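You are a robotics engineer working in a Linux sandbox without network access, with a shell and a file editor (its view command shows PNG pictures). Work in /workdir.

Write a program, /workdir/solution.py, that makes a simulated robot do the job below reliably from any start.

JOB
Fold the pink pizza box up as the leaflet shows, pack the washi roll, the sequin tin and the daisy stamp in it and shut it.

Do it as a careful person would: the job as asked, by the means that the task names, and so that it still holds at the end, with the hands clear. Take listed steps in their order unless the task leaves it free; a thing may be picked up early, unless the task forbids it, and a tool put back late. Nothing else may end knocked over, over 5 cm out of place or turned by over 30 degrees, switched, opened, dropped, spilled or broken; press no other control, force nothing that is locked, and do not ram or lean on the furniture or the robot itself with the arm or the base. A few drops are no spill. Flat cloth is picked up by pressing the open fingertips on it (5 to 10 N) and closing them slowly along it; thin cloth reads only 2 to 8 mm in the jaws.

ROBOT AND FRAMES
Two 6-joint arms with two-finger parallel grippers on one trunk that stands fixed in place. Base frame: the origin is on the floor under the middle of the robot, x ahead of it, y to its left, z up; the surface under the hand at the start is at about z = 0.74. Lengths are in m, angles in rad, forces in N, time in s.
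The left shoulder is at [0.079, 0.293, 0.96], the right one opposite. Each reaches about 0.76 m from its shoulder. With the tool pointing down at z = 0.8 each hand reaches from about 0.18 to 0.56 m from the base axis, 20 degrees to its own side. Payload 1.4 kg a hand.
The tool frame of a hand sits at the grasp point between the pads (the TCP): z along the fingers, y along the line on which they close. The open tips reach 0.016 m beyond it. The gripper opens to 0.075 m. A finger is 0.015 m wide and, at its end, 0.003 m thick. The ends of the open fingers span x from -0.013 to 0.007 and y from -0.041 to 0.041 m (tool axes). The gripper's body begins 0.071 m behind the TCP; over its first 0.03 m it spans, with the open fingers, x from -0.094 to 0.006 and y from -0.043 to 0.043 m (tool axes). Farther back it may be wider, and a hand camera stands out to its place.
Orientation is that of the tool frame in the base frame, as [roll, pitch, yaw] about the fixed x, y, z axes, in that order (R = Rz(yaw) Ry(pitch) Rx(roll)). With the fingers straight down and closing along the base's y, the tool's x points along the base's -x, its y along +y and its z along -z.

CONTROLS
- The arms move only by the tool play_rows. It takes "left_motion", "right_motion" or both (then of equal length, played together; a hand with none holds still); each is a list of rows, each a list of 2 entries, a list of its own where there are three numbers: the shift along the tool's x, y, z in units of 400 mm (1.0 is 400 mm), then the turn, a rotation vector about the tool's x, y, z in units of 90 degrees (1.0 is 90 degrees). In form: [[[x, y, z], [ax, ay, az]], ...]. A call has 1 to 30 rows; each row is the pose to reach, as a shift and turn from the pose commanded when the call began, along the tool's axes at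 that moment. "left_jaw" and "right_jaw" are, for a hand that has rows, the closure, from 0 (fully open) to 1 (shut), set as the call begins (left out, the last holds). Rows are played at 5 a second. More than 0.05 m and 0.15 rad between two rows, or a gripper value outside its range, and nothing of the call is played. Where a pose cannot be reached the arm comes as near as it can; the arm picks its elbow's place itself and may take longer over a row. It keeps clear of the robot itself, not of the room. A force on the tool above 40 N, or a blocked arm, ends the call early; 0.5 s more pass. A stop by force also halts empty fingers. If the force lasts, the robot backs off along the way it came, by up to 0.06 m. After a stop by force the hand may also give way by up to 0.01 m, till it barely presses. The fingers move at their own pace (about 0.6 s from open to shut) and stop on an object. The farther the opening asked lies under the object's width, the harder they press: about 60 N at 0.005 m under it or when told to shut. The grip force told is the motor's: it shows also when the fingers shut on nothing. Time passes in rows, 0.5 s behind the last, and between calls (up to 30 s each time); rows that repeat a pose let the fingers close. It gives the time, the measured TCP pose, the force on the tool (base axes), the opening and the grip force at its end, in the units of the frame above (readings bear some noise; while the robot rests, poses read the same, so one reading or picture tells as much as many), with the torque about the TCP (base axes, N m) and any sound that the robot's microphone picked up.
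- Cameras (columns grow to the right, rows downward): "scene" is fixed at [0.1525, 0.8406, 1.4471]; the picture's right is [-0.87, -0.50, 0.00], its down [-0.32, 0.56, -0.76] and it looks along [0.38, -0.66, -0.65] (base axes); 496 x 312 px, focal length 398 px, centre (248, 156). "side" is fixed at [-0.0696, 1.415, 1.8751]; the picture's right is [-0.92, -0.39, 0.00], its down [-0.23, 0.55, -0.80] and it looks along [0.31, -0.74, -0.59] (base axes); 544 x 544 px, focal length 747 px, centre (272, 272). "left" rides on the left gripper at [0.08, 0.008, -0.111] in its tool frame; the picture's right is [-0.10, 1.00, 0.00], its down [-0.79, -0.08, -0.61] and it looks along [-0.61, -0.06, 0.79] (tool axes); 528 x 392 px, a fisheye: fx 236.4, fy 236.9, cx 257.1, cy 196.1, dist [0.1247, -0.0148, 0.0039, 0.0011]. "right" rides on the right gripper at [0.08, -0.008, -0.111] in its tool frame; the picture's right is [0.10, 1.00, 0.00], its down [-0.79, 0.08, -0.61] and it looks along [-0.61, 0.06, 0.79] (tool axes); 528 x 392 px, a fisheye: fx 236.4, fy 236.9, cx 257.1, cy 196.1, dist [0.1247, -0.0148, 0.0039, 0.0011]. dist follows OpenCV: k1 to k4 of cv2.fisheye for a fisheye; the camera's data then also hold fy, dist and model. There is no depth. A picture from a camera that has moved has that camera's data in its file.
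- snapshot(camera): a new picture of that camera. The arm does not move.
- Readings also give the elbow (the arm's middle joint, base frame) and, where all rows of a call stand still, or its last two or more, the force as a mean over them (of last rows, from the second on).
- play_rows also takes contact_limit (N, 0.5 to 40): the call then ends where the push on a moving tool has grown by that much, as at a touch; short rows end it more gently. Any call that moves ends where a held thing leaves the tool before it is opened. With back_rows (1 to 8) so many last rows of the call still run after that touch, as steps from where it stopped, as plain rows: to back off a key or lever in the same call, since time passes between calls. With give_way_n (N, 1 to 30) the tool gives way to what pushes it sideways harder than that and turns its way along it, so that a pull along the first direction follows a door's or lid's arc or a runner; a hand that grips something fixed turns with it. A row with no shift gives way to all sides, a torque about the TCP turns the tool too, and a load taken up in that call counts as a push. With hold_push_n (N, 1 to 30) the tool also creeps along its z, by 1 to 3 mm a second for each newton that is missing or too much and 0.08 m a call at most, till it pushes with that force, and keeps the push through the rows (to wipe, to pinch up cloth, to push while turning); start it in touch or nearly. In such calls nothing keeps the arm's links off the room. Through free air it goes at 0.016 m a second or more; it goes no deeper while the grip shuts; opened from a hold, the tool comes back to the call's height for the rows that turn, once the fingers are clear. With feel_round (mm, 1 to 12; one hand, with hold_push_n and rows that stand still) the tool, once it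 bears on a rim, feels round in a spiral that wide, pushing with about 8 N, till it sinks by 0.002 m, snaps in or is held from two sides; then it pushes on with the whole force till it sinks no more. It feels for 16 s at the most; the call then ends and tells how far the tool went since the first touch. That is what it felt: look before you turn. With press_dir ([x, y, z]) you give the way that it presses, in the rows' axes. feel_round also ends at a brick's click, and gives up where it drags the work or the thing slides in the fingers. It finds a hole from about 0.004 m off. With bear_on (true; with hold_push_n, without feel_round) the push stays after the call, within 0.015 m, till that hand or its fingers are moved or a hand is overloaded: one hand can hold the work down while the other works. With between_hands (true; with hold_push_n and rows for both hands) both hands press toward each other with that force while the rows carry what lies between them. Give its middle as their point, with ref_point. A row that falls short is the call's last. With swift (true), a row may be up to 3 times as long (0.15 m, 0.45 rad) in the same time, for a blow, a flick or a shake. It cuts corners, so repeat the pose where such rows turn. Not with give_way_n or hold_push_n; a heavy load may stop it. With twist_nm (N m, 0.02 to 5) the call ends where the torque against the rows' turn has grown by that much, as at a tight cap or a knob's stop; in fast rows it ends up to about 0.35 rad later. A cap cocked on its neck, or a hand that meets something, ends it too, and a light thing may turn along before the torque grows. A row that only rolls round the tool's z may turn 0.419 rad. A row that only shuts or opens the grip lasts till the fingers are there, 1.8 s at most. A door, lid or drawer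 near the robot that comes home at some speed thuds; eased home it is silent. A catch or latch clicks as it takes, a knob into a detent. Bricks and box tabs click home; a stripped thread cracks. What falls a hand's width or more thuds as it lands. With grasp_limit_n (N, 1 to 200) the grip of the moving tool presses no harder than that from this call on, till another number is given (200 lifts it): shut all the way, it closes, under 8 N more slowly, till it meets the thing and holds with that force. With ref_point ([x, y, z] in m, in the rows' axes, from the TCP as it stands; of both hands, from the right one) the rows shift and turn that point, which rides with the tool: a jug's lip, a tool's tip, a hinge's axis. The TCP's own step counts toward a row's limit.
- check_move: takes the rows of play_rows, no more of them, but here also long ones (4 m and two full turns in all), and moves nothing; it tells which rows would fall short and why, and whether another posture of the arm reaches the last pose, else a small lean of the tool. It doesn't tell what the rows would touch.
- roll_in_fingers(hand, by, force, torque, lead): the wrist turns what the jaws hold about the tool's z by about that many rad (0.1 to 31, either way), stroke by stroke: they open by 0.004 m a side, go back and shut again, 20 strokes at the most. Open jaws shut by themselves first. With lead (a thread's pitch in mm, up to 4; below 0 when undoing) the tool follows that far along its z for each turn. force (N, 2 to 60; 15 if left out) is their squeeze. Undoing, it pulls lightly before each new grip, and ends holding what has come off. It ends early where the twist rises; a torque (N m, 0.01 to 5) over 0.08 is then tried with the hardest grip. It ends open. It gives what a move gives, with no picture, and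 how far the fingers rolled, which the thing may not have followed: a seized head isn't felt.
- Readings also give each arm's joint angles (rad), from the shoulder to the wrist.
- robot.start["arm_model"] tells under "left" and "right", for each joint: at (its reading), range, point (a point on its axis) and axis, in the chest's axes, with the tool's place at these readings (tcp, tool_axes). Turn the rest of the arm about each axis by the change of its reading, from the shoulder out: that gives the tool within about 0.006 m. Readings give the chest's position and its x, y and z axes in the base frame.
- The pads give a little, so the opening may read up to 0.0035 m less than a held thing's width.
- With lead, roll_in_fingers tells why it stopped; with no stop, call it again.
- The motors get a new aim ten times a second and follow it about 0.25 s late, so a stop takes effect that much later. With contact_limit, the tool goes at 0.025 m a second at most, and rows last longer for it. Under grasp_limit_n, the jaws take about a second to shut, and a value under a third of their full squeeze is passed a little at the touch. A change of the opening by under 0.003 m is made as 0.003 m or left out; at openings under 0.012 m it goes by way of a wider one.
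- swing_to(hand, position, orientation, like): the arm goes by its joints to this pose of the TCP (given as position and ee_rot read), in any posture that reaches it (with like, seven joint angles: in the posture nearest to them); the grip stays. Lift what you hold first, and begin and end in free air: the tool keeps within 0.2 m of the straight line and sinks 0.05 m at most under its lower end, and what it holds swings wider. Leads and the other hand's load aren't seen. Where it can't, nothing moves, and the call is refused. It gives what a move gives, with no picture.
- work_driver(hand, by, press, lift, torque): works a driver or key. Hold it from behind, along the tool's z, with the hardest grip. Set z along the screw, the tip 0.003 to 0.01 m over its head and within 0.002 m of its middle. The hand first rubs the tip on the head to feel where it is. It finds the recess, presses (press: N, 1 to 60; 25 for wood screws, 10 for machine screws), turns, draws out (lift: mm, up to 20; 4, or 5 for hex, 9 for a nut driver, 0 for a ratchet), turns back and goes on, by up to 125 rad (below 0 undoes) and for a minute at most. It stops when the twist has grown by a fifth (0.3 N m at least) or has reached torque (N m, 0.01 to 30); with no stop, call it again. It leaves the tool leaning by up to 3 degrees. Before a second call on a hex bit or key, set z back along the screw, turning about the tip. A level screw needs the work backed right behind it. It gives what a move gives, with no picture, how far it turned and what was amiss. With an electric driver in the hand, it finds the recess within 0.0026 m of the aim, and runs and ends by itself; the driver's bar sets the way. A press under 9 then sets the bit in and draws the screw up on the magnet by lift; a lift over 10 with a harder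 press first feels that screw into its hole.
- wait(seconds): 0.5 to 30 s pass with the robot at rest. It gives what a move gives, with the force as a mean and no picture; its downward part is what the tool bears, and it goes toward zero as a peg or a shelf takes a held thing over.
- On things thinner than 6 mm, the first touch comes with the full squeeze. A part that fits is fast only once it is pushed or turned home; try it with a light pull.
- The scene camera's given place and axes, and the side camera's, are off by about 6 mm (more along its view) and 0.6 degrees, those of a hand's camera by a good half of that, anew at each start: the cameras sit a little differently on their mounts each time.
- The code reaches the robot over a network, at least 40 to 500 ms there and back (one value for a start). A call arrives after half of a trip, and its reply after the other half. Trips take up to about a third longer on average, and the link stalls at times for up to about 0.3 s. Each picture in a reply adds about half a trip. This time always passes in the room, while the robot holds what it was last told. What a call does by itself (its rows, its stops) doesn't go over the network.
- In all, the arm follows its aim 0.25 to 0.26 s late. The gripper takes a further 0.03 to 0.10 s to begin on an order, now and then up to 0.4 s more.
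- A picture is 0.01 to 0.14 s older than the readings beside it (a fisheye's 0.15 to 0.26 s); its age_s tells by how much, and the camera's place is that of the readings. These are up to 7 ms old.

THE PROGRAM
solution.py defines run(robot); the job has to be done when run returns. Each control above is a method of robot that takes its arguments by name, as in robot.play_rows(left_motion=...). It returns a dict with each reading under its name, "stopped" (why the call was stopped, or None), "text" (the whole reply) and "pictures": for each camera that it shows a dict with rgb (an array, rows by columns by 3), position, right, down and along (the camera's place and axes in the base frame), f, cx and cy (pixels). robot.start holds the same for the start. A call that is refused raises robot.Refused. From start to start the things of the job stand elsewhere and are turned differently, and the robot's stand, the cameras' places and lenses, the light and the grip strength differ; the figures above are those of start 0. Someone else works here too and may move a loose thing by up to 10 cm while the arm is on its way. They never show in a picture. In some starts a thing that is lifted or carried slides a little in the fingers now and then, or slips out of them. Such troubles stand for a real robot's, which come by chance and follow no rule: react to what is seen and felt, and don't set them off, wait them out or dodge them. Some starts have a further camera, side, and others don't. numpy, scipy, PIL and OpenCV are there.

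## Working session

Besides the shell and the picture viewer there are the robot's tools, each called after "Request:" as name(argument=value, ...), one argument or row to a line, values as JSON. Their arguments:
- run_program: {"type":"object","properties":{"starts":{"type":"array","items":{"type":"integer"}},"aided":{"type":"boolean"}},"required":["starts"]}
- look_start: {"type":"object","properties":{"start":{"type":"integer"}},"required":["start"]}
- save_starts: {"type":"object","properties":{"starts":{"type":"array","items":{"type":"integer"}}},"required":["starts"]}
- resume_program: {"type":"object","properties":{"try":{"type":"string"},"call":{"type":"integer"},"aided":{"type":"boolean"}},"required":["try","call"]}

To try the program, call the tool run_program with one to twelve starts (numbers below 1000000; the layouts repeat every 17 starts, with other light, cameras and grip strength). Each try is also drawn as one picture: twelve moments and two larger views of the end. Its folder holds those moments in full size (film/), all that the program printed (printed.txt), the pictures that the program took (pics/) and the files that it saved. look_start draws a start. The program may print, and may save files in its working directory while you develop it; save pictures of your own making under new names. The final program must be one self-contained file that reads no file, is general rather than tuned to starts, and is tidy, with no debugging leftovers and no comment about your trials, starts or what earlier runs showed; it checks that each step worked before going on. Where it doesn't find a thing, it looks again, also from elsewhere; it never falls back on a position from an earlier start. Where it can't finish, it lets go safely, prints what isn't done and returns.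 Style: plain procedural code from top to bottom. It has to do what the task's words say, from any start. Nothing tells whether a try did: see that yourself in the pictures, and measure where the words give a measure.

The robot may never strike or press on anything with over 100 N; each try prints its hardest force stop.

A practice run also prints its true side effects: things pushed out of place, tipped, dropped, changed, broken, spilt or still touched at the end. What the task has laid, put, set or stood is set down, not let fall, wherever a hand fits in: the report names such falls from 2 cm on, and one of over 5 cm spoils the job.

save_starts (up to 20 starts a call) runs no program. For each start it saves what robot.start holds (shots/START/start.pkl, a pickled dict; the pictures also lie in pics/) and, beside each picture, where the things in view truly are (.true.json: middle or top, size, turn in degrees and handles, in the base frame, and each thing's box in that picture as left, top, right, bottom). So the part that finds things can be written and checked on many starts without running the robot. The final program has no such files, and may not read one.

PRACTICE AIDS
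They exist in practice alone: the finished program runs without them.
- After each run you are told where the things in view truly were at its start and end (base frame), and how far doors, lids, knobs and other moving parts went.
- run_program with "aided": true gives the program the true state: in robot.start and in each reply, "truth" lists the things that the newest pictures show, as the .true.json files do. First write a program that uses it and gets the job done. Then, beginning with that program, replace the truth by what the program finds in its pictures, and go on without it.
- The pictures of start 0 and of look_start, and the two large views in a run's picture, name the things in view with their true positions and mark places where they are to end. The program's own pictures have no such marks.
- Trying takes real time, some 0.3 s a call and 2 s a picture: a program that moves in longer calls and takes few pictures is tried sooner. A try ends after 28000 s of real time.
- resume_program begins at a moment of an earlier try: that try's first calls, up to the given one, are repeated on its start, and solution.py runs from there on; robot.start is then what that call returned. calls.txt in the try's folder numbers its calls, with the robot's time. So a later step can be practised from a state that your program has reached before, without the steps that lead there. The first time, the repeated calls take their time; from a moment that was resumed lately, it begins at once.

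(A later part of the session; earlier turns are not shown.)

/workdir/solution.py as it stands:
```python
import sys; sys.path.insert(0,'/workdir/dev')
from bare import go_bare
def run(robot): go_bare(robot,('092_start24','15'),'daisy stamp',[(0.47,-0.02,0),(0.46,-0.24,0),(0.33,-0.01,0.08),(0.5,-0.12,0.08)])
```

```bash
cd /workdir; ls; wc -l src/*.py; cat src/75_goods.py
```

```text
dev
geo0.py
kin.py
old
pics
runs
shots
solution.py
src
start0
v
  160 src/10_arm.py
  132 src/20_state.py
  129 src/30_move.py
   78 src/40_box.py
  190 src/50_see.py
   51 src/60_hand.py
  135 src/62_look.py
   84 src/65_drag.py
  163 src/70_fold.py
  238 src/75_goods.py
  390 src/80_steps.py
   67 src/90_run.py
 1817 total
# ---------------------------------------------------------------- the goods
# A thing's place is (x, y, yaw). Its colour weighs the logarithms of red, green and blue.

FOOT = TABLE + 0.0035
GRID = 0.002
COMPASS = np.array([(np.cos(a), np.sin(a), 0) for a in np.arange(32) * np.pi / 16])


def round_thing(width, height, colour, slot):
    return SimpleNamespace(outline=COMPASS * width / 2, normals=COMPASS, height=height, colour=colour, slot=slot, round=True)


def block(length, width, height, colour, slot):
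    normals = np.repeat(COMPASS[::8], 8, 0)
    outline = (normals + np.cross(Z, normals) * np.tile(np.linspace(-0.9, 0.9, 8), 4)[:, None]) * (length / 2, width / 2, 0)
    return SimpleNamespace(outline=outline, normals=normals, height=height, colour=colour, slot=slot, round=False)


GOODS = {"washi roll": round_thing(0.044, 0.016, (-1, 1, 0), (0, 36)),
         "sequin tin": round_thing(0.046, 0.017, (0, -1, 1), (-28, -12)),
         "daisy stamp": block(0.048, 0.032, 0.018, (0, 1, -1), (32, -12))}
VIEWS = [(0.33, -0.16, 0.97, 8), (0.26, -0.3, 0.95, -5), (0.25, -0.2, 0.94, -8), (0.28, -0.06, 0.94, -2),
         (0.37, -0.33, 0.96, 6), (0.47, -0.25, 0.95, 12), (0.46, -0.07, 0.94, 14), (0.33, 0.06, 0.89, 8)]


def seen_at(rig, shot, image, places):
    """What an image made from a picture holds at places in the room (nan out of view)."""
    seen = apply(inverse(camera_pose(rig.x, shot)), places)
    return np.where(seen[..., 2] > 0.02, sample(image, project(shot.picture, seen)), np.nan)


def from_above(rig, shot, thing, middle=(0.42, -0.04), reach=0.4, cell=GRID):
    """A grid of places at the height of a thing's top, and the picture's colour and brightness where it sees them steeply."""
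    grid = np.mgrid[-reach:reach:cell, -reach:reach:cell, :1].transpose(1, 2, 3, 0)[:, :, 0] + (*middle, FOOT + thing.height)
    away = grid - camera_pose(rig.x, shot)[:3, 3]
    steep = np.hypot(away[..., 0], away[..., 1]) < -1.7 * away[..., 2]
    images = np.log(shot.rgb) @ thing.colour, shot.bright
    return grid, *(np.where(steep, gaussian_filter(seen_at(rig, shot, image, grid), 0.001 / cell), np.nan) for image in images)


def find_ring(rig, shot, thing):
    """How clearly a picture shows a round thing by a ring of its colour (0 for not at all), and its place."""
    grid, colour, bright = from_above(rig, shot, thing)

    def ring(image, radius):
        return np.array([np.roll(image, shift, (0, 1)) for shift in np.round(COMPASS[::4, :2] * radius / GRID).astype(int)])

    inside = np.sort([*ring(colour, 0.016), *ring(colour, 0.019)], 0)
    around = np.sort(ring(colour, 0.036), 0)[4]
    score = np.nan_to_num(np.minimum(inside[4], inside.mean(0) - around) * (ring(bright, 0.016).mean(0) > 3.3))
    if score.max() < 0.18:
        return 0, None
    sharpness, place = fit_thing(rig, shot, thing, grid[np.unravel_index(score.argmax(), score.shape)][:2])
    return max(sharpness, 0) + 0.02, place


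def match_daisy(view, yaws):
    """The best likeness, in a view from above, to a dark daisy on evenly coloured wood, and its place."""
    grid, colour, bright = map(np.nan_to_num, view)
    cell = grid[1, 0, 0] - grid[0, 0, 0]
    half = round(0.026 / cell)
    x, y = np.mgrid[-half:half + 1, -half:half + 1] * cell
    best = (-1, None)
    for yaw in yaws:
        radius, angle = np.hypot(x, y), np.arctan2(y, x) - yaw
        along, across = radius * np.cos(angle), radius * np.sin(angle)
        face = (np.abs(along) < 0.021) & (np.abs(across) < 0.0135)
        daisy = gaussian_filter(1.0 * (radius < 0.0075 + 0.006 * np.abs(angle * 6 / np.pi % 2 - 1)), 0.0012 / cell)
        patterns, sizes = np.linalg.qr(np.array([face, along, across, along ** 2, -daisy])[:, face].T)
        kernels = np.zeros((5, *face.shape))
        kernels[:, face] = (patterns * np.sign(np.diag(sizes))).T / np.sqrt(face.sum())
        *shading, match = (cv2.filter2D(bright, -1, kernel) for kernel in kernels)
        square, wood, wood_square = (cv2.filter2D(image, -1, kernels[0]) for image in (bright ** 2, colour, colour ** 2))
        plausible = (wood > 0.16) & (wood_square - wood ** 2 < 0.1 ** 2) & (shading[0] > 3.5) & (match < 0.18)
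        score = plausible * match / np.sqrt(np.abs(square - np.square(shading).sum(0)) + 0.025 ** 2)
        if score.max() > best[0]:
            best = (score.max(), np.array([*grid[np.unravel_index(score.argmax(), score.shape)][:2], yaw]))
    return best


def find_daisy(rig, shot, thing):
    """How clearly a picture shows the stamp by the print on its top (0 for not at all), and its place."""
    _, near = match_daisy(from_above(rig, shot, thing), np.arange(0, 180, 15) * DEG)
    likeness, place = match_daisy(from_above(rig, shot, thing, near[:2], 0.032, 0.0008), np.arange(0, 180, 3) * DEG)
    return max(likeness - 0.6, 0), place


def fit_thing(rig, shot, thing, near):
    """The sharpest change from a thing's colour that its outline can lie on near a spot, and the place for that."""
    logs = gaussian_filter(np.log(shot.rgb), (0.7, 0.7, 0))
    camera = camera_pose(rig.x, shot)
    colour, bright = logs @ thing.colour, logs.mean(-1)
    place = np.array([*near, 0.0])
    for reach, swing, band in ((0.014, 90 * DEG, 0.0035), (0.004, 12 * DEG, 0.002), (0.0012, 3 * DEG, 0.0015)):
        shifts = np.mgrid[-1:1:9j, -1:1:9j, :1].reshape(3, -1).T * reach + (*place[:2], FOOT)
        best = -np.inf
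        for yaw in [0] if thing.round else place[2] + np.linspace(-swing, swing, 19):
            outline, normals = thing.outline @ turn(Z, yaw).T, thing.normals @ turn(Z, yaw).T
            far_side = ((camera[:3, 3] - shifts.mean(0) - outline) * normals).sum(1) < 0
            rim = shifts[:, None] + outline + np.outer(far_side, Z) * thing.height
            inner, outer = (project(shot.picture, apply(inverse(camera), rim + side * band * normals)) for side in (-1, 1))
            change = [sample(image, inner) - sample(image, outer) for image in (colour, bright)]
            steps = np.nan_to_num(np.clip(change[0], -0.2, 1.5) + 0.2 * np.minimum(np.abs(change[1]), 0.4))
            k = steps.mean(1).argmax()
            if steps[k].mean() > best:
                best, found, sharpness = steps[k].mean(), np.array([*shifts[k, :2], yaw]), np.percentile(steps[k], 30)
        place = found
    return sharpness, place


def see_things(rig, cameras, names):
    """Note the places of things that show in new pictures, each from its best view. Gives their names.

    A thing whose top doesn't show is still taken as seen if its outline does where it lay before."""
    shots, seen = [take(rig, camera) for camera in cameras], []
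    for name in names:
        thing, sightings = GOODS[name], []
        for shot in shots:
            clearness, place = (find_ring if thing.round else find_daisy)(rig, shot, thing)
            if not clearness and name in rig.things:
                sharpness, place = fit_thing(rig, shot, thing, rig.things[name][:2])
                clearness = 0.3 * max(sharpness - 0.06, 0)
            if clearness:
                sightings.append((clearness / (0.1 + np.linalg.norm(place[:2] - camera_pose(rig.x, shot)[:2, 3])), place))
        if sightings:
            rig.things[name] = max(sightings, key=lambda sighting: sighting[0])[1]
            seen.append(name)
    return seen


def look_for(rig, name):
    """Look for a thing with the left camera over the box and the right one from view to view, the nearest first."""
    near = rig.things.get(name, VIEWS[0])[:2]
    for *at, tilt in sorted(VIEWS, key=lambda view: np.hypot(view[0] - near[0], view[1] - near[1])):
        travel(rig, 0.12, {"left": 0, "right": 0}, left=easy_pose("left", (0.31, 0.37, 1.0), 0), right=easy_pose("right", at, tilt))
        if name in see_things(rig, HANDS, GOODS):
            return
    raise Trouble(f"the {name} is nowhere to be seen")


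def top_outline(name, place):
    return GOODS[name].outline @ turn(Z, place[2]).T + (place[0], place[1], FOOT + GOODS[name].height)


def room_in_box(rig, name, place):
    """How far a thing at a place keeps from where the wings and the flap come down, and from the back."""
    x, y, _ = apply(inverse(box_pose(rig.x)), top_outline(name, place)).T
    return min(0.069 - np.abs(x).max(), y.min() + 0.047, 0.065 - y.max())


def slanted(place, heading, tilt):
    """The fingertips on the ground at a place, tilted toward a heading, with the jaws' line level."""
    return pose((place[0], place[1], FOOT + 0.0035), turn(Z, heading) @ turn(Y, -tilt * DEG) @ DOWN)


def ease_of(tip, gap, obstacles):
    """A mark for a pose of the right hand: its room among obstacles, and a little for its joints' room."""
    joints = min(joint_room("right", shifted(tip, rise * Z)) for rise in (0, 0.08))
    if joints < 0.15 or (apply(tip, HAND_BALLS[:, :3])[:, 0] - HAND_BALLS[:, 3]).min() < 0.17:
        return -1
    return min(hand_gap(tip, obstacles, gap), 0.008) + 0.004 * min(joints, 0.4)


def obstacles_for(rig, name):
    edges = edge_places(rig.x, EDGE_POINT, EDGE_PANEL)
    others = [top_outline(other, place) for other, place in rig.things.items() if other != name]
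    return np.vstack([edges[edges[:, 2] > TABLE + 0.012], *others])


def choose_grasp(rig, name):
    """The best way to take a thing from outside: the hand's pose and tilt, the thing's width and its turn in the hand."""
    thing, place, obstacles = GOODS[name], rig.things[name], obstacles_for(rig, name)
    outward = np.arctan2(*(place[:2] - arm_base("right")[:2])[::-1])
    grasps = []
    for heading in outward + np.arange(-8, 9) * 15 * DEG if thing.round else place[2] + np.arange(4) * 90 * DEG:
        width = 2 * (thing.outline @ turn(Z, heading - place[2])[:, 1]).max()
        for tilt in (22, 28, 33, 38):
            tip = slanted(place, heading, tilt)
            mark = ease_of(tip, width + 0.016, obstacles) + 0.002 * np.cos(heading - outward) - 0.0003 * abs(tilt - 29) - 0.2 * width
            grasps.append(SimpleNamespace(mark=mark, tip=tip, tilt=tilt, width=width, turned=place[2] - heading))
    best = max(grasps, key=lambda grasp: grasp.mark)
    if best.mark < -0.015:
        raise Trouble(f"the hand can't get at the {name}")
    return best


def choose_slot(rig, name, grasp):
    """The hand's pose for setting a held thing down in the box, as near its slot as there is room."""
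    thing, obstacles, yaw = GOODS[name], obstacles_for(rig, name), rig.x[SLOT["box"]][2]
    others = [top_outline(other, place) for other, place in rig.things.items() if other != name] + [np.zeros((1, 3))]
    spots = sorted(np.mgrid[-48:49:4, -32:45:4].reshape(2, -1).T, key=lambda spot: np.linalg.norm(spot - thing.slot))
    best = (-0.03, None)
    for spot in spots:
        detour = 0.4 * np.linalg.norm(spot - thing.slot) * MM
        for heading in yaw + np.arange(-15, 121, 15) * DEG if 0.017 - detour > best[0] else ():
            place = np.array([*on_box(rig, *spot, 0)[:2], heading + grasp.turned])
            beyond = np.vstack(others)[:, None] - top_outline(name, place)
            apart = (beyond * (thing.normals @ turn(Z, place[2]).T)).sum(2).max(1).min()
            room, tip = min(apart, room_in_box(rig, name, place), 0.007), slanted(place, heading, grasp.tilt)
            if room > 0.002:
                best = max(best, (room + ease_of(tip, grasp.width + 0.008, obstacles) - detour, tip), key=lambda pair: pair[0])
    if best[1] is None:
        raise Trouble(f"there is no room for the {name} in the box")
    return best[1]


def touch_down(rig, tip):
    go(rig, "right", shifted(tip, 0.012 * Z), step=0.008)
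    go(rig, "right", tip, step=0.003, rest=2)


def pick_up(rig, name):
    """Hover over a thing till a last look finds it under the hand, and take it."""
    grasp = choose_grasp(rig, name)
    for _ in range(5):
        travel(rig, 0.085, {"right": 0}, right=shifted(grasp.tip, 0.05 * Z))
        if not see_things(rig, ["right"], [name]):
            look_for(rig, name)
        before, grasp = grasp, choose_grasp(rig, name)
        if len(between(before.tip, grasp.tip, 0.02, 0.3)) == 1:
            break
    else:
        raise Trouble(f"the {name} doesn't show under the hand")
    choose_slot(rig, name, grasp)
    go(rig, "right", shifted(grasp.tip, 0.05 * Z), shifted(grasp.tip, 0.035 * Z), jaw=jaw_for(grasp.width + 0.016))
    touch_down(rig, grasp.tip)
    set_jaw(rig, "right", 0, 8, 15)
    if abs(rig.reply["right_finger_gap"] - grasp.width + 0.001) > 0.005:
        raise Trouble(f"the {name} wasn't squarely between the fingers")
    return grasp


def set_down(rig, name, grasp, tip):
    travel(rig, 0.085, right=shifted(tip, 0.07 * Z))
    touch_down(rig, tip)
    set_jaw(rig, "right", grasp.width + 0.008, 4)
    rig.things[name] = np.array([*tip[:2, 3], np.arctan2(tip[1, 2], tip[0, 2]) + grasp.turned])
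    go(rig, "right", shifted(tip, 0.08 * Z), step=0.008)
```

```bash
cd /workdir; cat dev/goodseval.py; cat dev/crops.py; cat dev/use.py; cat dev/build.py
```

```text
import sys,time,inspect; sys.path.insert(0,'/workdir/dev')
from crops import *
import lib,re
# scores are exposed by rewriting the last line
src=open('/workdir/src/75_goods.py').read();src=src.replace('max(likeness - 0.6, 0)','likeness');ns=dict(vars(lib));exec(src,ns)
if sys.argv[1] in '01':
    D=pickle.load(open('/workdir/dev/goods.pkl','rb'));out=[];t0=time.time()
    for name in [n for n in GOODS if n[:2] in sys.argv[2]]:
        seen={};thing=GOODS[name]
        for d in D:
            if name in d['known'] and d['known'][name]['centre'][2]<0.77: seen.setdefault((d['run'],d['cam'],tuple(np.round(d['rig']['aim'][d['cam']][:3,3],2)),tuple(np.round(d['known'][name]['centre'],2))),d)
        for d in list(seen.values())[int(sys.argv[1])::2]:
            rig,shot=shot_of(d);s,p=ns['find_ring' if thing.round else 'find_daisy'](rig,shot,thing);f=0
            if p is None: p=np.zeros(3)
            out.append(dict(name=name,run=d['run'],n=d['n'],s=s,p=p,f=f,t=d['known'][name],hover=d['hover'],cam=d['cam'],now=name in d['now']))
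    print(len(out),time.time()-t0);pickle.dump(out,open(f'/workdir/dev/ge{sys.argv[1]}.pkl','wb'))
else:
    O=sum([pickle.load(open(f'/workdir/dev/ge{k}.pkl','rb')) for k in (0,1)],[])
    for name in sorted({o['name'] for o in O}):
        good=[];bad=[]
        for o in O:
            if o['name']!=name: continue
            t=o['t'];e=np.linalg.norm(o['p'][:2]-t['centre'][:2])*1e3;ey=0 if GOODS[name].round else (o['p'][2]/DEG-t['yaw']+90)%180-90
            tag=f"{o['run'][1:3]}.{o['run'][9:]}:{o['n']}{o['cam'][0]}{'H' if o['hover'] else ''}"
            (good if e<18 else bad).append((round(o['s'],2),round(o['f'],2),round(e),round(ey),tag))
        pr=lambda L:' '.join('/'.join(map(str,x)) for x in L)
        print(name,len(good),len(bad),'score pct',np.percentile([g[0] for g in good],[5,10,25,50,75]).round(2),'err',np.percentile([g[2] for g in good],[50,90]))
        print(' weak',pr(sorted(good)[:8]));print(' false',pr(sorted(bad)[::-1][:8]))
        if not GOODS[name].round: print(' yaw',pr(sorted([g for g in good if g[0]>0.55],key=lambda g:-abs(g[3]))[:10]))
import sys,glob,pickle; sys.path.insert(0,'/workdir/dev')
from harness import *
from PIL import Image
def load(runs):
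    out=[]
    for f in sorted(sum([glob.glob(f'/workdir/runs/{r}*/log.pkl') for r in runs],[])):
        known={}
        for e in pickle.load(open(f,'rb')):
            r=e['r'];now={t['name']:t for t in r.get('truth',[]) if t['name'] in GOODS};known.update(now)
            if e['name']=='snapshot' and e.get('stack') and any(s[0]=='see_things' for s in e['stack']):
                out.append(dict(run=f.split('/')[-2],n=e['n'],rig={k:e['rig'][k] for k in('x','reply','heading','push','mount','aim')},cam=e['kw']['camera'],pic=r['pictures'],known=dict(known),now=set(now),hover=not any(s[0]=='look_for' for s in e['stack'])))
                out[-1]['rig']['reply']={k:v for k,v in out[-1]['rig']['reply'].items() if k not in('pictures','truth')}
    return out
def shot_of(d):
    rig=SimpleNamespace(**d['rig']);rig.clicks=0;rig.things={};rig.robot=Fake({'pictures':d['pic']});return rig,take(rig,d['cam'])
def crop(d,name,at=None):
    rig,shot=shot_of(d);c=np.array(d['known'][name]['centre'][:2]) if at is None else at
    g=np.mgrid[0.05:-0.05:-0.001,0.05:-0.05:-0.001,:1].transpose(1,2,3,0)[:,:,0]+(*c,FOOT+0.016)
    return np.nan_to_num(np.stack([seen_at(rig,shot,shot.rgb[...,k],g) for k in range(3)],-1)).clip(0,255).astype(np.uint8)
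def sheet(ims,cols=8,scale=1.5):
    W=Image.new('RGB',(100*cols,100*((len(ims)+cols-1)//cols)))
    for i,m in enumerate(ims): W.paste(Image.fromarray(m),(i%cols*100,i//cols*100))
    W.resize((int(W.width*scale),int(W.height*scale)),Image.BICUBIC).save('/workdir/v/a.png')
if __name__=='__main__':
    sheet([crop(d,sys.argv[1]) for d in load(sys.argv[2:]) if sys.argv[1] in d['now']],6,1.8)
import sys,glob,pickle,os
# use.py [RUN STEP] [stop=N]
a=[x for x in sys.argv[1:] if '=' not in x];stop=[int(x[5:]) for x in sys.argv[1:] if x.startswith('stop=')]
res=None
if a:
    d=os.path.basename(glob.glob(f'/workdir/runs/{a[0]}*')[0]);res=(d,int(a[1]))
    print(d,pickle.load(open(f'/workdir/runs/{d}/mark_%02d.pkl'%res[1],'rb'))['n'])
open('/workdir/solution.py','w').write(f"import sys; sys.path.insert(0,'/workdir/dev')\nfrom full import dev_run\ndef run(robot):\n    dev_run(robot,{res},{','.join(x for x in sys.argv[1:] if '=' in x)})\n")
import glob
parts=[open(f).read().strip('\n') for f in sorted(glob.glob('/workdir/src/*.py'))]
open('/workdir/solution.py','w').write('\n\n\n'.join(parts)+'\n')
```

```bash
cd /workdir; cat src/10_arm.py src/20_state.py src/30_move.py
```

```text
import re
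from contextlib import suppress
from types import SimpleNamespace

import cv2
import numpy as np
from scipy.ndimage import gaussian_filter, map_coordinates
from scipy.spatial.transform import Rotation

MM = 0.001
DEG = np.pi / 180
TABLE = 0.74
HANDS = {"left": 1, "right": -1}
X, Y, Z = np.eye(3)


class Trouble(Exception):
    """A step could not be done."""


class Slip(Trouble):
    """The robot felt what it held leave the fingers."""


# ---------------------------------------------------------------- poses

def turn(axis, angle):
    """Rotation by an angle about a unit axis."""
    x, y, z = axis
    k = np.array([[0, -z, y], [z, 0, -x], [-y, x, 0]])
    return np.eye(3) + np.sin(angle) * k + (1 - np.cos(angle)) * k @ k


def spin(vector):
    """Rotation by a rotation vector."""
    angle = np.linalg.norm(vector)
    return turn(np.asarray(vector) / angle, angle) if angle > 1e-12 else np.eye(3)


def unspin(rot):
    return Rotation.from_matrix(rot).as_rotvec()


def unit(v):
    return np.asarray(v, float) / np.linalg.norm(v)


def pose(at=(0, 0, 0), rot=np.eye(3)):
    m = np.eye(4)
    m[:3, :3], m[:3, 3] = rot, at
    return m


def inverse(m):
    return pose(-m[:3, :3].T @ m[:3, 3], m[:3, :3].T)


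def apply(m, points):
    return np.asarray(points) @ m[:3, :3].T + m[:3, 3]


def nudge(six):
    return pose(six[:3], spin(six[3:]))


def shifted(m, by):
    return pose(m[:3, 3] + by, m[:3, :3])


def between(a, b, step=0.02, swing=0.1):
    """Poses on the straight way from a (left out) to b."""
    shift, twist = b[:3, 3] - a[:3, 3], unspin(a[:3, :3].T @ b[:3, :3])
    n = int(max(np.linalg.norm(shift) / step, np.linalg.norm(twist) / swing)) + 1
    return [pose(a[:3, 3] + shift * k / n, a[:3, :3] @ spin(twist * k / n)) for k in range(1, n + 1)]


def through(poses, step=0.02, swing=0.1):
    return [m for a, b in zip(poses, poses[1:]) for m in between(a, b, step, swing)]


# ---------------------------------------------------------------- the arms
# A hand's pose is that of the middle between its fingertips, with the tool's axes.

DOWN = np.diag([-1.0, 1, -1])
UPPER_ARM, FOREARM, WRIST_LINK = 0.264, np.array([0.245, 0, 0.06]), 0.074
WRIST_TO_TIP = np.array([0.044, 0, 0.1823])
TIP_TO_TCP = pose((0, 0, -0.016))
JOINT_RANGE = np.array([[-2.58, 3.01], [-1.53, 2.05], [0.25, 3.05], [-1.53, 1.53], [0.04, 3.1], [-2.05, 2.05]])
LINK_MASSES = [(1, 1.47, (0, 0, 0.13)), (2, 0.98, (0.12, 0, 0.055)), (3, 0.47, (0.03, 0, -0.06)),
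               (4, 0.4, (0, 0, -0.01)), (5, 0.55, (0.005, 0, 0.07))]
STIFFNESS = np.array([80.0, 80, 80, 10, 10, 10])
BACKLASH = np.array([0.003, 0.0012, 0.0004, 0.0008, 0.001, 0.002])


def arm_base(hand):
    return np.array([0.06, 0.3 * HANDS[hand], 0.96])


def links(hand, q):
    """Place and rotation of each joint's link, and the joints' axes."""
    side = HANDS[hand]
    r0 = turn(Z, -side * q[0])
    r1 = r0 @ turn(Y, q[1])
    r2 = r1 @ turn(Y, q[2] - np.pi / 2)
    r3 = r2 @ turn(Y, q[3] - np.pi / 2)
    r4 = r3 @ turn(X, side * (q[4] - np.pi / 2))
    r5 = r4 @ turn(Z, side * q[5]) @ DOWN
    p0 = arm_base(hand)
    p1 = p0 + r0[:, 0] * 0.02
    p2 = p1 + r1[:, 2] * UPPER_ARM
    p3 = p2 + r2 @ FOREARM
    p4 = p3 - r3[:, 2] * WRIST_LINK
    axes = np.array([-side * Z, r0[:, 1], r0[:, 1], r0[:, 1], side * r3[:, 0], side * r4[:, 2]])
    return np.array([p0, p1, p2, p3, p4, p4]), (r0, r1, r2, r3, r4, r5), axes


def forward(hand, q):
    places, rots, _ = links(hand, q)
    return pose(places[5] + rots[5] @ WRIST_TO_TIP, rots[5])


def jacobian(hand, q):
    """Speed of the fingertips for each joint."""
    places, rots, axes = links(hand, q)
    return np.cross(axes, places[5] + rots[5] @ WRIST_TO_TIP - places).T


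def weight_torques(hand, q):
    places, rots, axes = links(hand, q)
    torques = np.zeros(6)
    for link, mass, middle in LINK_MASSES:
        arm = places[link] + rots[link] @ middle - places[:link + 1]
        torques[:link + 1] += 9.81 * mass * (arm[:, 0] * axes[:link + 1, 1] - arm[:, 1] * axes[:link + 1, 0])
    return torques


def joints_for(hand, tip):
    """Joint angles for a pose; beyond reach, the elbow comes out under its range."""
    side = HANDS[hand]
    wrist = tip[:3, 3] - tip[:3, :3] @ WRIST_TO_TIP - arm_base(hand)
    heading = np.arctan2(wrist[1], wrist[0])
    m = turn(Z, -heading) @ tip[:3, :3] @ DOWN
    pitch, lean, roll = np.arctan2(m[0, 2], m[2, 2]), np.arcsin(np.clip(-m[1, 2], -1, 1)), np.arctan2(m[1, 0], m[1, 1])
    out = np.hypot(wrist[0], wrist[1]) - 0.02 + WRIST_LINK * np.sin(pitch)
    up = wrist[2] + WRIST_LINK * np.cos(pitch)
    fore = np.linalg.norm(FOREARM)
    cosine = (out ** 2 + up ** 2 - UPPER_ARM ** 2 - fore ** 2) / (2 * UPPER_ARM * fore)
    bend = np.arccos(np.clip(cosine, -1, 1)) - max(cosine - 1, 0)
    shoulder = np.arctan2(out, up) - np.arctan2(fore * np.sin(bend), UPPER_ARM + fore * np.cos(bend))
    elbow = bend + np.arctan2(FOREARM[2], FOREARM[0])
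    return np.array([-side * heading, shoulder, elbow, pitch - shoulder - elbow + np.pi,
                     np.pi / 2 + side * lean, side * roll])


def joint_room(hand, tip):
    """How far (rad) the tightest joint is from its end; a nearly straight elbow counts as tight."""
    q = joints_for(hand, tip)
    room = np.minimum(q - JOINT_RANGE[:, 0], JOINT_RANGE[:, 1] - q)
    room[2] = min(room[2], 0.5 * (q[2] - JOINT_RANGE[2, 0]))
    return room.min()
# ---------------------------------------------------------------- what is known
# One Kalman filter holds each arm's errors, the fixed cameras' errors, the box's place and its creases.

HINGES = ["left side", "right side", "left front ear", "right front ear", "left back ear", "right back ear",
          "front wall", "wall top", "inner wall", "back wall", "lid", "left wing", "right wing", "flap", "floor"]
ARM_ERRORS = {
    "zero": ([0, 0, 0, 0, 0, 0], [0.015, 0.015, 0.015, 0.025, 0.025, 0.025]),
    "sag": ([0.001, 0.0007, 0.0013, 0.006, 0.018, 0.005], [1e-5, 0.0006, 0.001, 0.005, 0.012, 0.005]),
    "base": ([0] * 6, [0.004] * 3 + [0.008] * 3),
    "mount": ([0] * 6, [0.003] * 3 + [0.006] * 3),
    "drift": ([0] * 6, [0.0012] * 3 + [0.003] * 3)}
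UNKNOWNS = {(hand, name): prior for hand in HANDS for name, prior in ARM_ERRORS.items()}
UNKNOWNS.update({camera: ([0] * 6, [0.007] * 3 + [0.011] * 3) for camera in ("scene", "side")})
UNKNOWNS["box"] = ([0] * 3, [0.02, 0.02, 0.1])
UNKNOWNS.update({hinge: ([0], [0.1 * DEG]) for hinge in HINGES})
ENDS = np.cumsum([len(mean) for mean, _ in UNKNOWNS.values()])
SLOT = {key: np.arange(end - len(mean), end) for (key, (mean, _)), end in zip(UNKNOWNS.items(), ENDS)}
HINGE_SLOTS = np.concatenate([SLOT[hinge] for hinge in HINGES])


def read_tcp(reply, hand):
    return pose(reply[hand + "_position"], Rotation.from_euler("xyz", reply[hand + "_ee_rot"]).as_matrix())


def given_camera(picture):
    return pose(picture["position"], np.array([picture["right"], picture["down"], picture["along"]]).T)


def new_rig(robot):
    start = robot.start
    rig = SimpleNamespace(robot=robot, reply=start, ordered={}, heading={}, mount={}, aim={}, jaw={}, push={}, things={},
                          shapes=[], clicks=0)
    rig.x = np.concatenate([mean for mean, _ in UNKNOWNS.values()]).astype(float)
    rig.cov = np.diag(np.concatenate([spread for _, spread in UNKNOWNS.values()]) ** 2)
    rig.fixed_cameras = [name for name in ("scene", "side") if name in start["pictures"]]
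    for hand in HANDS:
        rig.ordered[hand] = read_tcp(start, hand)
        rig.heading[hand] = np.zeros(6)
        rig.jaw[hand] = 0.0
        rig.push[hand] = np.zeros(3)
        rig.mount[hand] = TIP_TO_TCP @ inverse(rig.ordered[hand]) @ given_camera(start["pictures"][hand])
        rig.aim[hand] = tip_pose(rig, hand)
    return rig


def read_joints(rig, hand):
    return joints_for(hand, read_tcp(rig.reply, hand) @ inverse(TIP_TO_TCP))


def base_error(x, hand):
    about = pose(arm_base(hand))
    return about @ nudge(x[SLOT[hand, "base"]]) @ inverse(about)


def joint_error(x, hand, q, heading, push):
    load = weight_torques(hand, q) - jacobian(hand, q).T @ push
    return x[SLOT[hand, "zero"]] + x[SLOT[hand, "sag"]] * load - BACKLASH * heading


def true_tip(x, hand, q, heading, push):
    tip = base_error(x, hand) @ forward(hand, q + joint_error(x, hand, q, heading, push))
    drift = x[SLOT[hand, "drift"]]
    return pose(tip[:3, 3] + drift[:3], spin(drift[3:]) @ tip[:3, :3])


def tip_pose(rig, hand):
    """Where the fingertips truly are."""
    return true_tip(rig.x, hand, read_joints(rig, hand), rig.heading[hand], rig.push[hand])


def motor_angles(rig, hand, tip, push):
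    """What the joints read when the fingertips truly have this pose."""
    drift = rig.x[SLOT[hand, "drift"]]
    tip = pose(tip[:3, 3] - drift[:3], spin(-drift[3:]) @ tip[:3, :3])
    q = joints_for(hand, inverse(base_error(rig.x, hand)) @ tip)
    return q - joint_error(rig.x, hand, q, 0, push)


def box_pose(x):
    """The box's frame: on the table under the middle of its floor, y toward the lid."""
    px, py, yaw = x[SLOT["box"]]
    return pose((px, py, TABLE), turn(Z, yaw))


def crease(rig, hinge):
    """A crease's angle in degrees."""
    return float(rig.x[SLOT[hinge][0]]) / DEG


def on_box(rig, x, y, z):
    """The place in the room of a point given in mm in the box's frame."""
    return apply(box_pose(rig.x), np.array([x, y, z]) * MM)


def bent(rig, angles, place=None):
    """The unknowns with some creases at other angles, and perhaps the box at another place (angles in degrees)."""
    x = rig.x.copy()
    for hinge, angle in angles.items():
        x[SLOT[hinge]] = angle * DEG
    if place is not None:
        x[SLOT["box"]] += way_to(rig, place)
    return x


def way_to(rig, place):
    """Shift and shortest turn from where the box lies to a place (x, y, yaw in degrees)."""
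    way = np.array(place) * (1, 1, DEG) - rig.x[SLOT["box"]]
    way[2] = (way[2] + np.pi) % (2 * np.pi) - np.pi
    return way


def forget(rig, key, spread, value=None):
    """Make something uncertain again, around a new value if one is given."""
    slot = SLOT[key]
    rig.cov[slot, :] = 0
    rig.cov[:, slot] = 0
    rig.cov[slot, slot] = np.square(spread)
    if value is not None:
        rig.x[slot] = value


def loosen(rig, key, spread):
    rig.cov[SLOT[key], SLOT[key]] += np.square(spread)


def fade_drift(rig, hand, keep):
    """What a picture showed of an arm's leftover error holds less the farther the arm moves."""
    slot = SLOT[hand, "drift"]
    rig.x[slot] *= keep
    rig.cov[slot, :] *= keep
    rig.cov[:, slot] *= keep
    loosen(rig, (hand, "drift"), np.array(ARM_ERRORS["drift"][1]) * np.sqrt(1 - keep ** 2))
# ---------------------------------------------------------------- moving

NO_PUSH = np.zeros(3)


def dead_band(hand, q):
    """How far each joint trails its order through friction."""
    return np.array([0.007, 0.014, 0.014, 0.014, 0.013, 0.013]) + [0, 0.001, 0, 0, 0, 0] * np.abs(weight_torques(hand, q))


def blend(a, b, share):
    twist = unspin(a[:3, :3].T @ b[:3, :3])
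    return pose(a[:3, 3] + share * (b[:3, 3] - a[:3, 3]), a[:3, :3] @ spin(share * twist))


def ask(rig, control, **arguments):
    """Use one of the robot's controls, and count the clicks that its microphone hears."""
    reply = getattr(rig.robot, control)(**arguments)
    rig.clicks += (reply.get("heard") or "").count("click")
    return reply


def play(rig, orders, jaws=None, **options):
    """Send TCP poses to the robot as rows, both hands in step."""
    count = max(len(path) for path in orders.values())
    paths = {hand: [rig.ordered[hand]] + path + path[-1:] * (count - len(path)) for hand, path in orders.items()}
    steps = []
    for i in range(count):
        parts = max(len(between(path[i], path[i + 1], 0.048, 0.145)) for path in paths.values())
        for k in range(1, parts + 1):
            steps.append({hand: blend(path[i], path[i + 1], k / parts) for hand, path in paths.items()})
    for first in range(0, len(steps), 30):
        batch = steps[first:first + 30]
        call = dict(options)
        for hand in paths:
            back = inverse(rig.ordered[hand])
            rows = [back @ step[hand] for step in batch]
            call[hand + "_motion"] = [[(m[:3, 3] / 0.4).tolist(), (unspin(m[:3, :3]) / (np.pi / 2)).tolist()] for m in rows]
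            if jaws and hand in jaws:
                call[hand + "_jaw"] = rig.jaw[hand] = float(jaws[hand])
        rig.reply = ask(rig, "play_rows", **call)
        stop = rig.reply["stopped"]
        short = next((f"{key}: {text}" for key, text in rig.reply.items() if "out of reach" in key), None)
        rig.ordered.update(batch[int(re.search(r"row (\d+)", short)[1]) - 1 if short else -1])
        if stop:
            rig.ordered = {hand: read_tcp(rig.reply, hand) for hand in HANDS}
        if stop or short:
            for hand in HANDS:
                rig.aim[hand], rig.push[hand] = reachable(hand, tip_pose(rig, hand)), NO_PUSH
            raise (Slip if "left the tool" in (stop or "") else Trouble)(f"a move ended early ({stop or short})")


def follow(rig, paths, pushes=None, jaws=None, rest=1, **options):
    """Move the fingertips through poses, one a row, leading each joint by its friction.

    pushes gives a hand a force (base axes) to bear on what it touches: one to build up to, or one a row."""
    orders = {}
    for hand, path in paths.items():
        before = start = motor_angles(rig, hand, rig.aim[hand], rig.push[hand])
        forces = np.asarray((pushes or {}).get(hand, rig.push[hand]), float)
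        if forces.ndim == 1:
            path = path + path[-1:] * (int(np.linalg.norm(forces - rig.push[hand]) / 2.5) - len(path))
            forces = np.linspace(rig.push[hand], forces, len(path) + 1)[1:]
        orders[hand] = []
        last = joints_for(hand, rig.aim[hand])
        for tip, force in zip(path, forces):
            if joint_room(hand, tip) < -0.02:
                raise Trouble(f"the {hand} arm can't reach {np.round(tip[:3, 3], 3)}")
            q, plain = motor_angles(rig, hand, tip, force), joints_for(hand, tip)
            heading = rig.heading[hand] = np.clip(rig.heading[hand] + (plain - last) / 0.002, -1, 1)
            lead = heading * (dead_band(hand, q) + BACKLASH) + jacobian(hand, q).T @ force / STIFFNESS
            ordered = np.clip(q + lead, JOINT_RANGE[:, 0] + 0.01, JOINT_RANGE[:, 1] - 0.01)
            orders[hand].append(forward(hand, ordered) @ TIP_TO_TCP)
            before, last = q, plain
        orders[hand] += orders[hand][-1:] * rest
        rig.aim[hand], rig.push[hand] = path[-1], forces[-1]
        fade_drift(rig, hand, np.exp(-np.linalg.norm(before - start)))
    play(rig, orders, jaws, **options)


def go(rig, hand, *poses, jaw=None, push=None, step=0.02, swing=0.1, **options):
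    """Move one hand along straight lines through the poses."""
    follow(rig, {hand: through([rig.aim[hand], *poses], step, swing)},
           None if push is None else {hand: push}, None if jaw is None else {hand: jaw}, **options)


def bear(rig, **pushes):
    """Change what the hands push with, where they are."""
    follow(rig, {hand: [rig.aim[hand]] for hand in pushes}, pushes)


def pause(rig, seconds):
    rig.reply = ask(rig, "wait", seconds=seconds)


def arc_by_joints(hand, a, b):
    """Poses from a (left out) to b with all joints turning evenly."""
    qa, qb = joints_for(hand, a), joints_for(hand, b)
    count = int(max(np.abs(qb - qa).max() / 0.11, np.linalg.norm(b[:3, 3] - a[:3, 3]) / 0.03)) + 1
    return [forward(hand, qa + (qb - qa) * k / count) for k in range(1, count + 1)]


def reachable(hand, tip):
    """The pose itself, or one near it where a joint would run out."""
    margin = np.array([0.02, 0.02, 0.04, 0.02, 0.02, 0.02])
    return forward(hand, np.clip(joints_for(hand, tip), JOINT_RANGE[:, 0] + margin, JOINT_RANGE[:, 1] - margin))


def raised(hand, tip, height):
    """The same pose, no lower than a height over the table."""
    return reachable(hand, shifted(tip, Z * max(TABLE + height - tip[2, 3], 0)))


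def travel_path(rig, hand, tip, height):
    """Up to a height over the table, across and down to a pose."""
    a, b = raised(hand, rig.aim[hand], height), raised(hand, tip, height)
    across = [raised(hand, m, height) for m in arc_by_joints(hand, a, b)]
    return [reachable(hand, m) for m in between(rig.aim[hand], a, 0.02) + across + between(b, tip, 0.02)]


def travel(rig, height=0.09, jaws=None, **tips):
    follow(rig, {hand: travel_path(rig, hand, tip, height) for hand, tip in tips.items()}, jaws=jaws, rest=2)


def reorder(rig, hand):
    """Order the hand's pose afresh. Rows count from the last order, which is in doubt after a move has ended early."""
    ordered = rig.ordered[hand]
    rig.reply = ask(rig, "swing_to", hand=hand, position=ordered[:3, 3].tolist(), like=rig.reply[hand + "_joint angles"],
                    orientation=Rotation.from_matrix(ordered[:3, :3]).as_euler("xyz").tolist())
```

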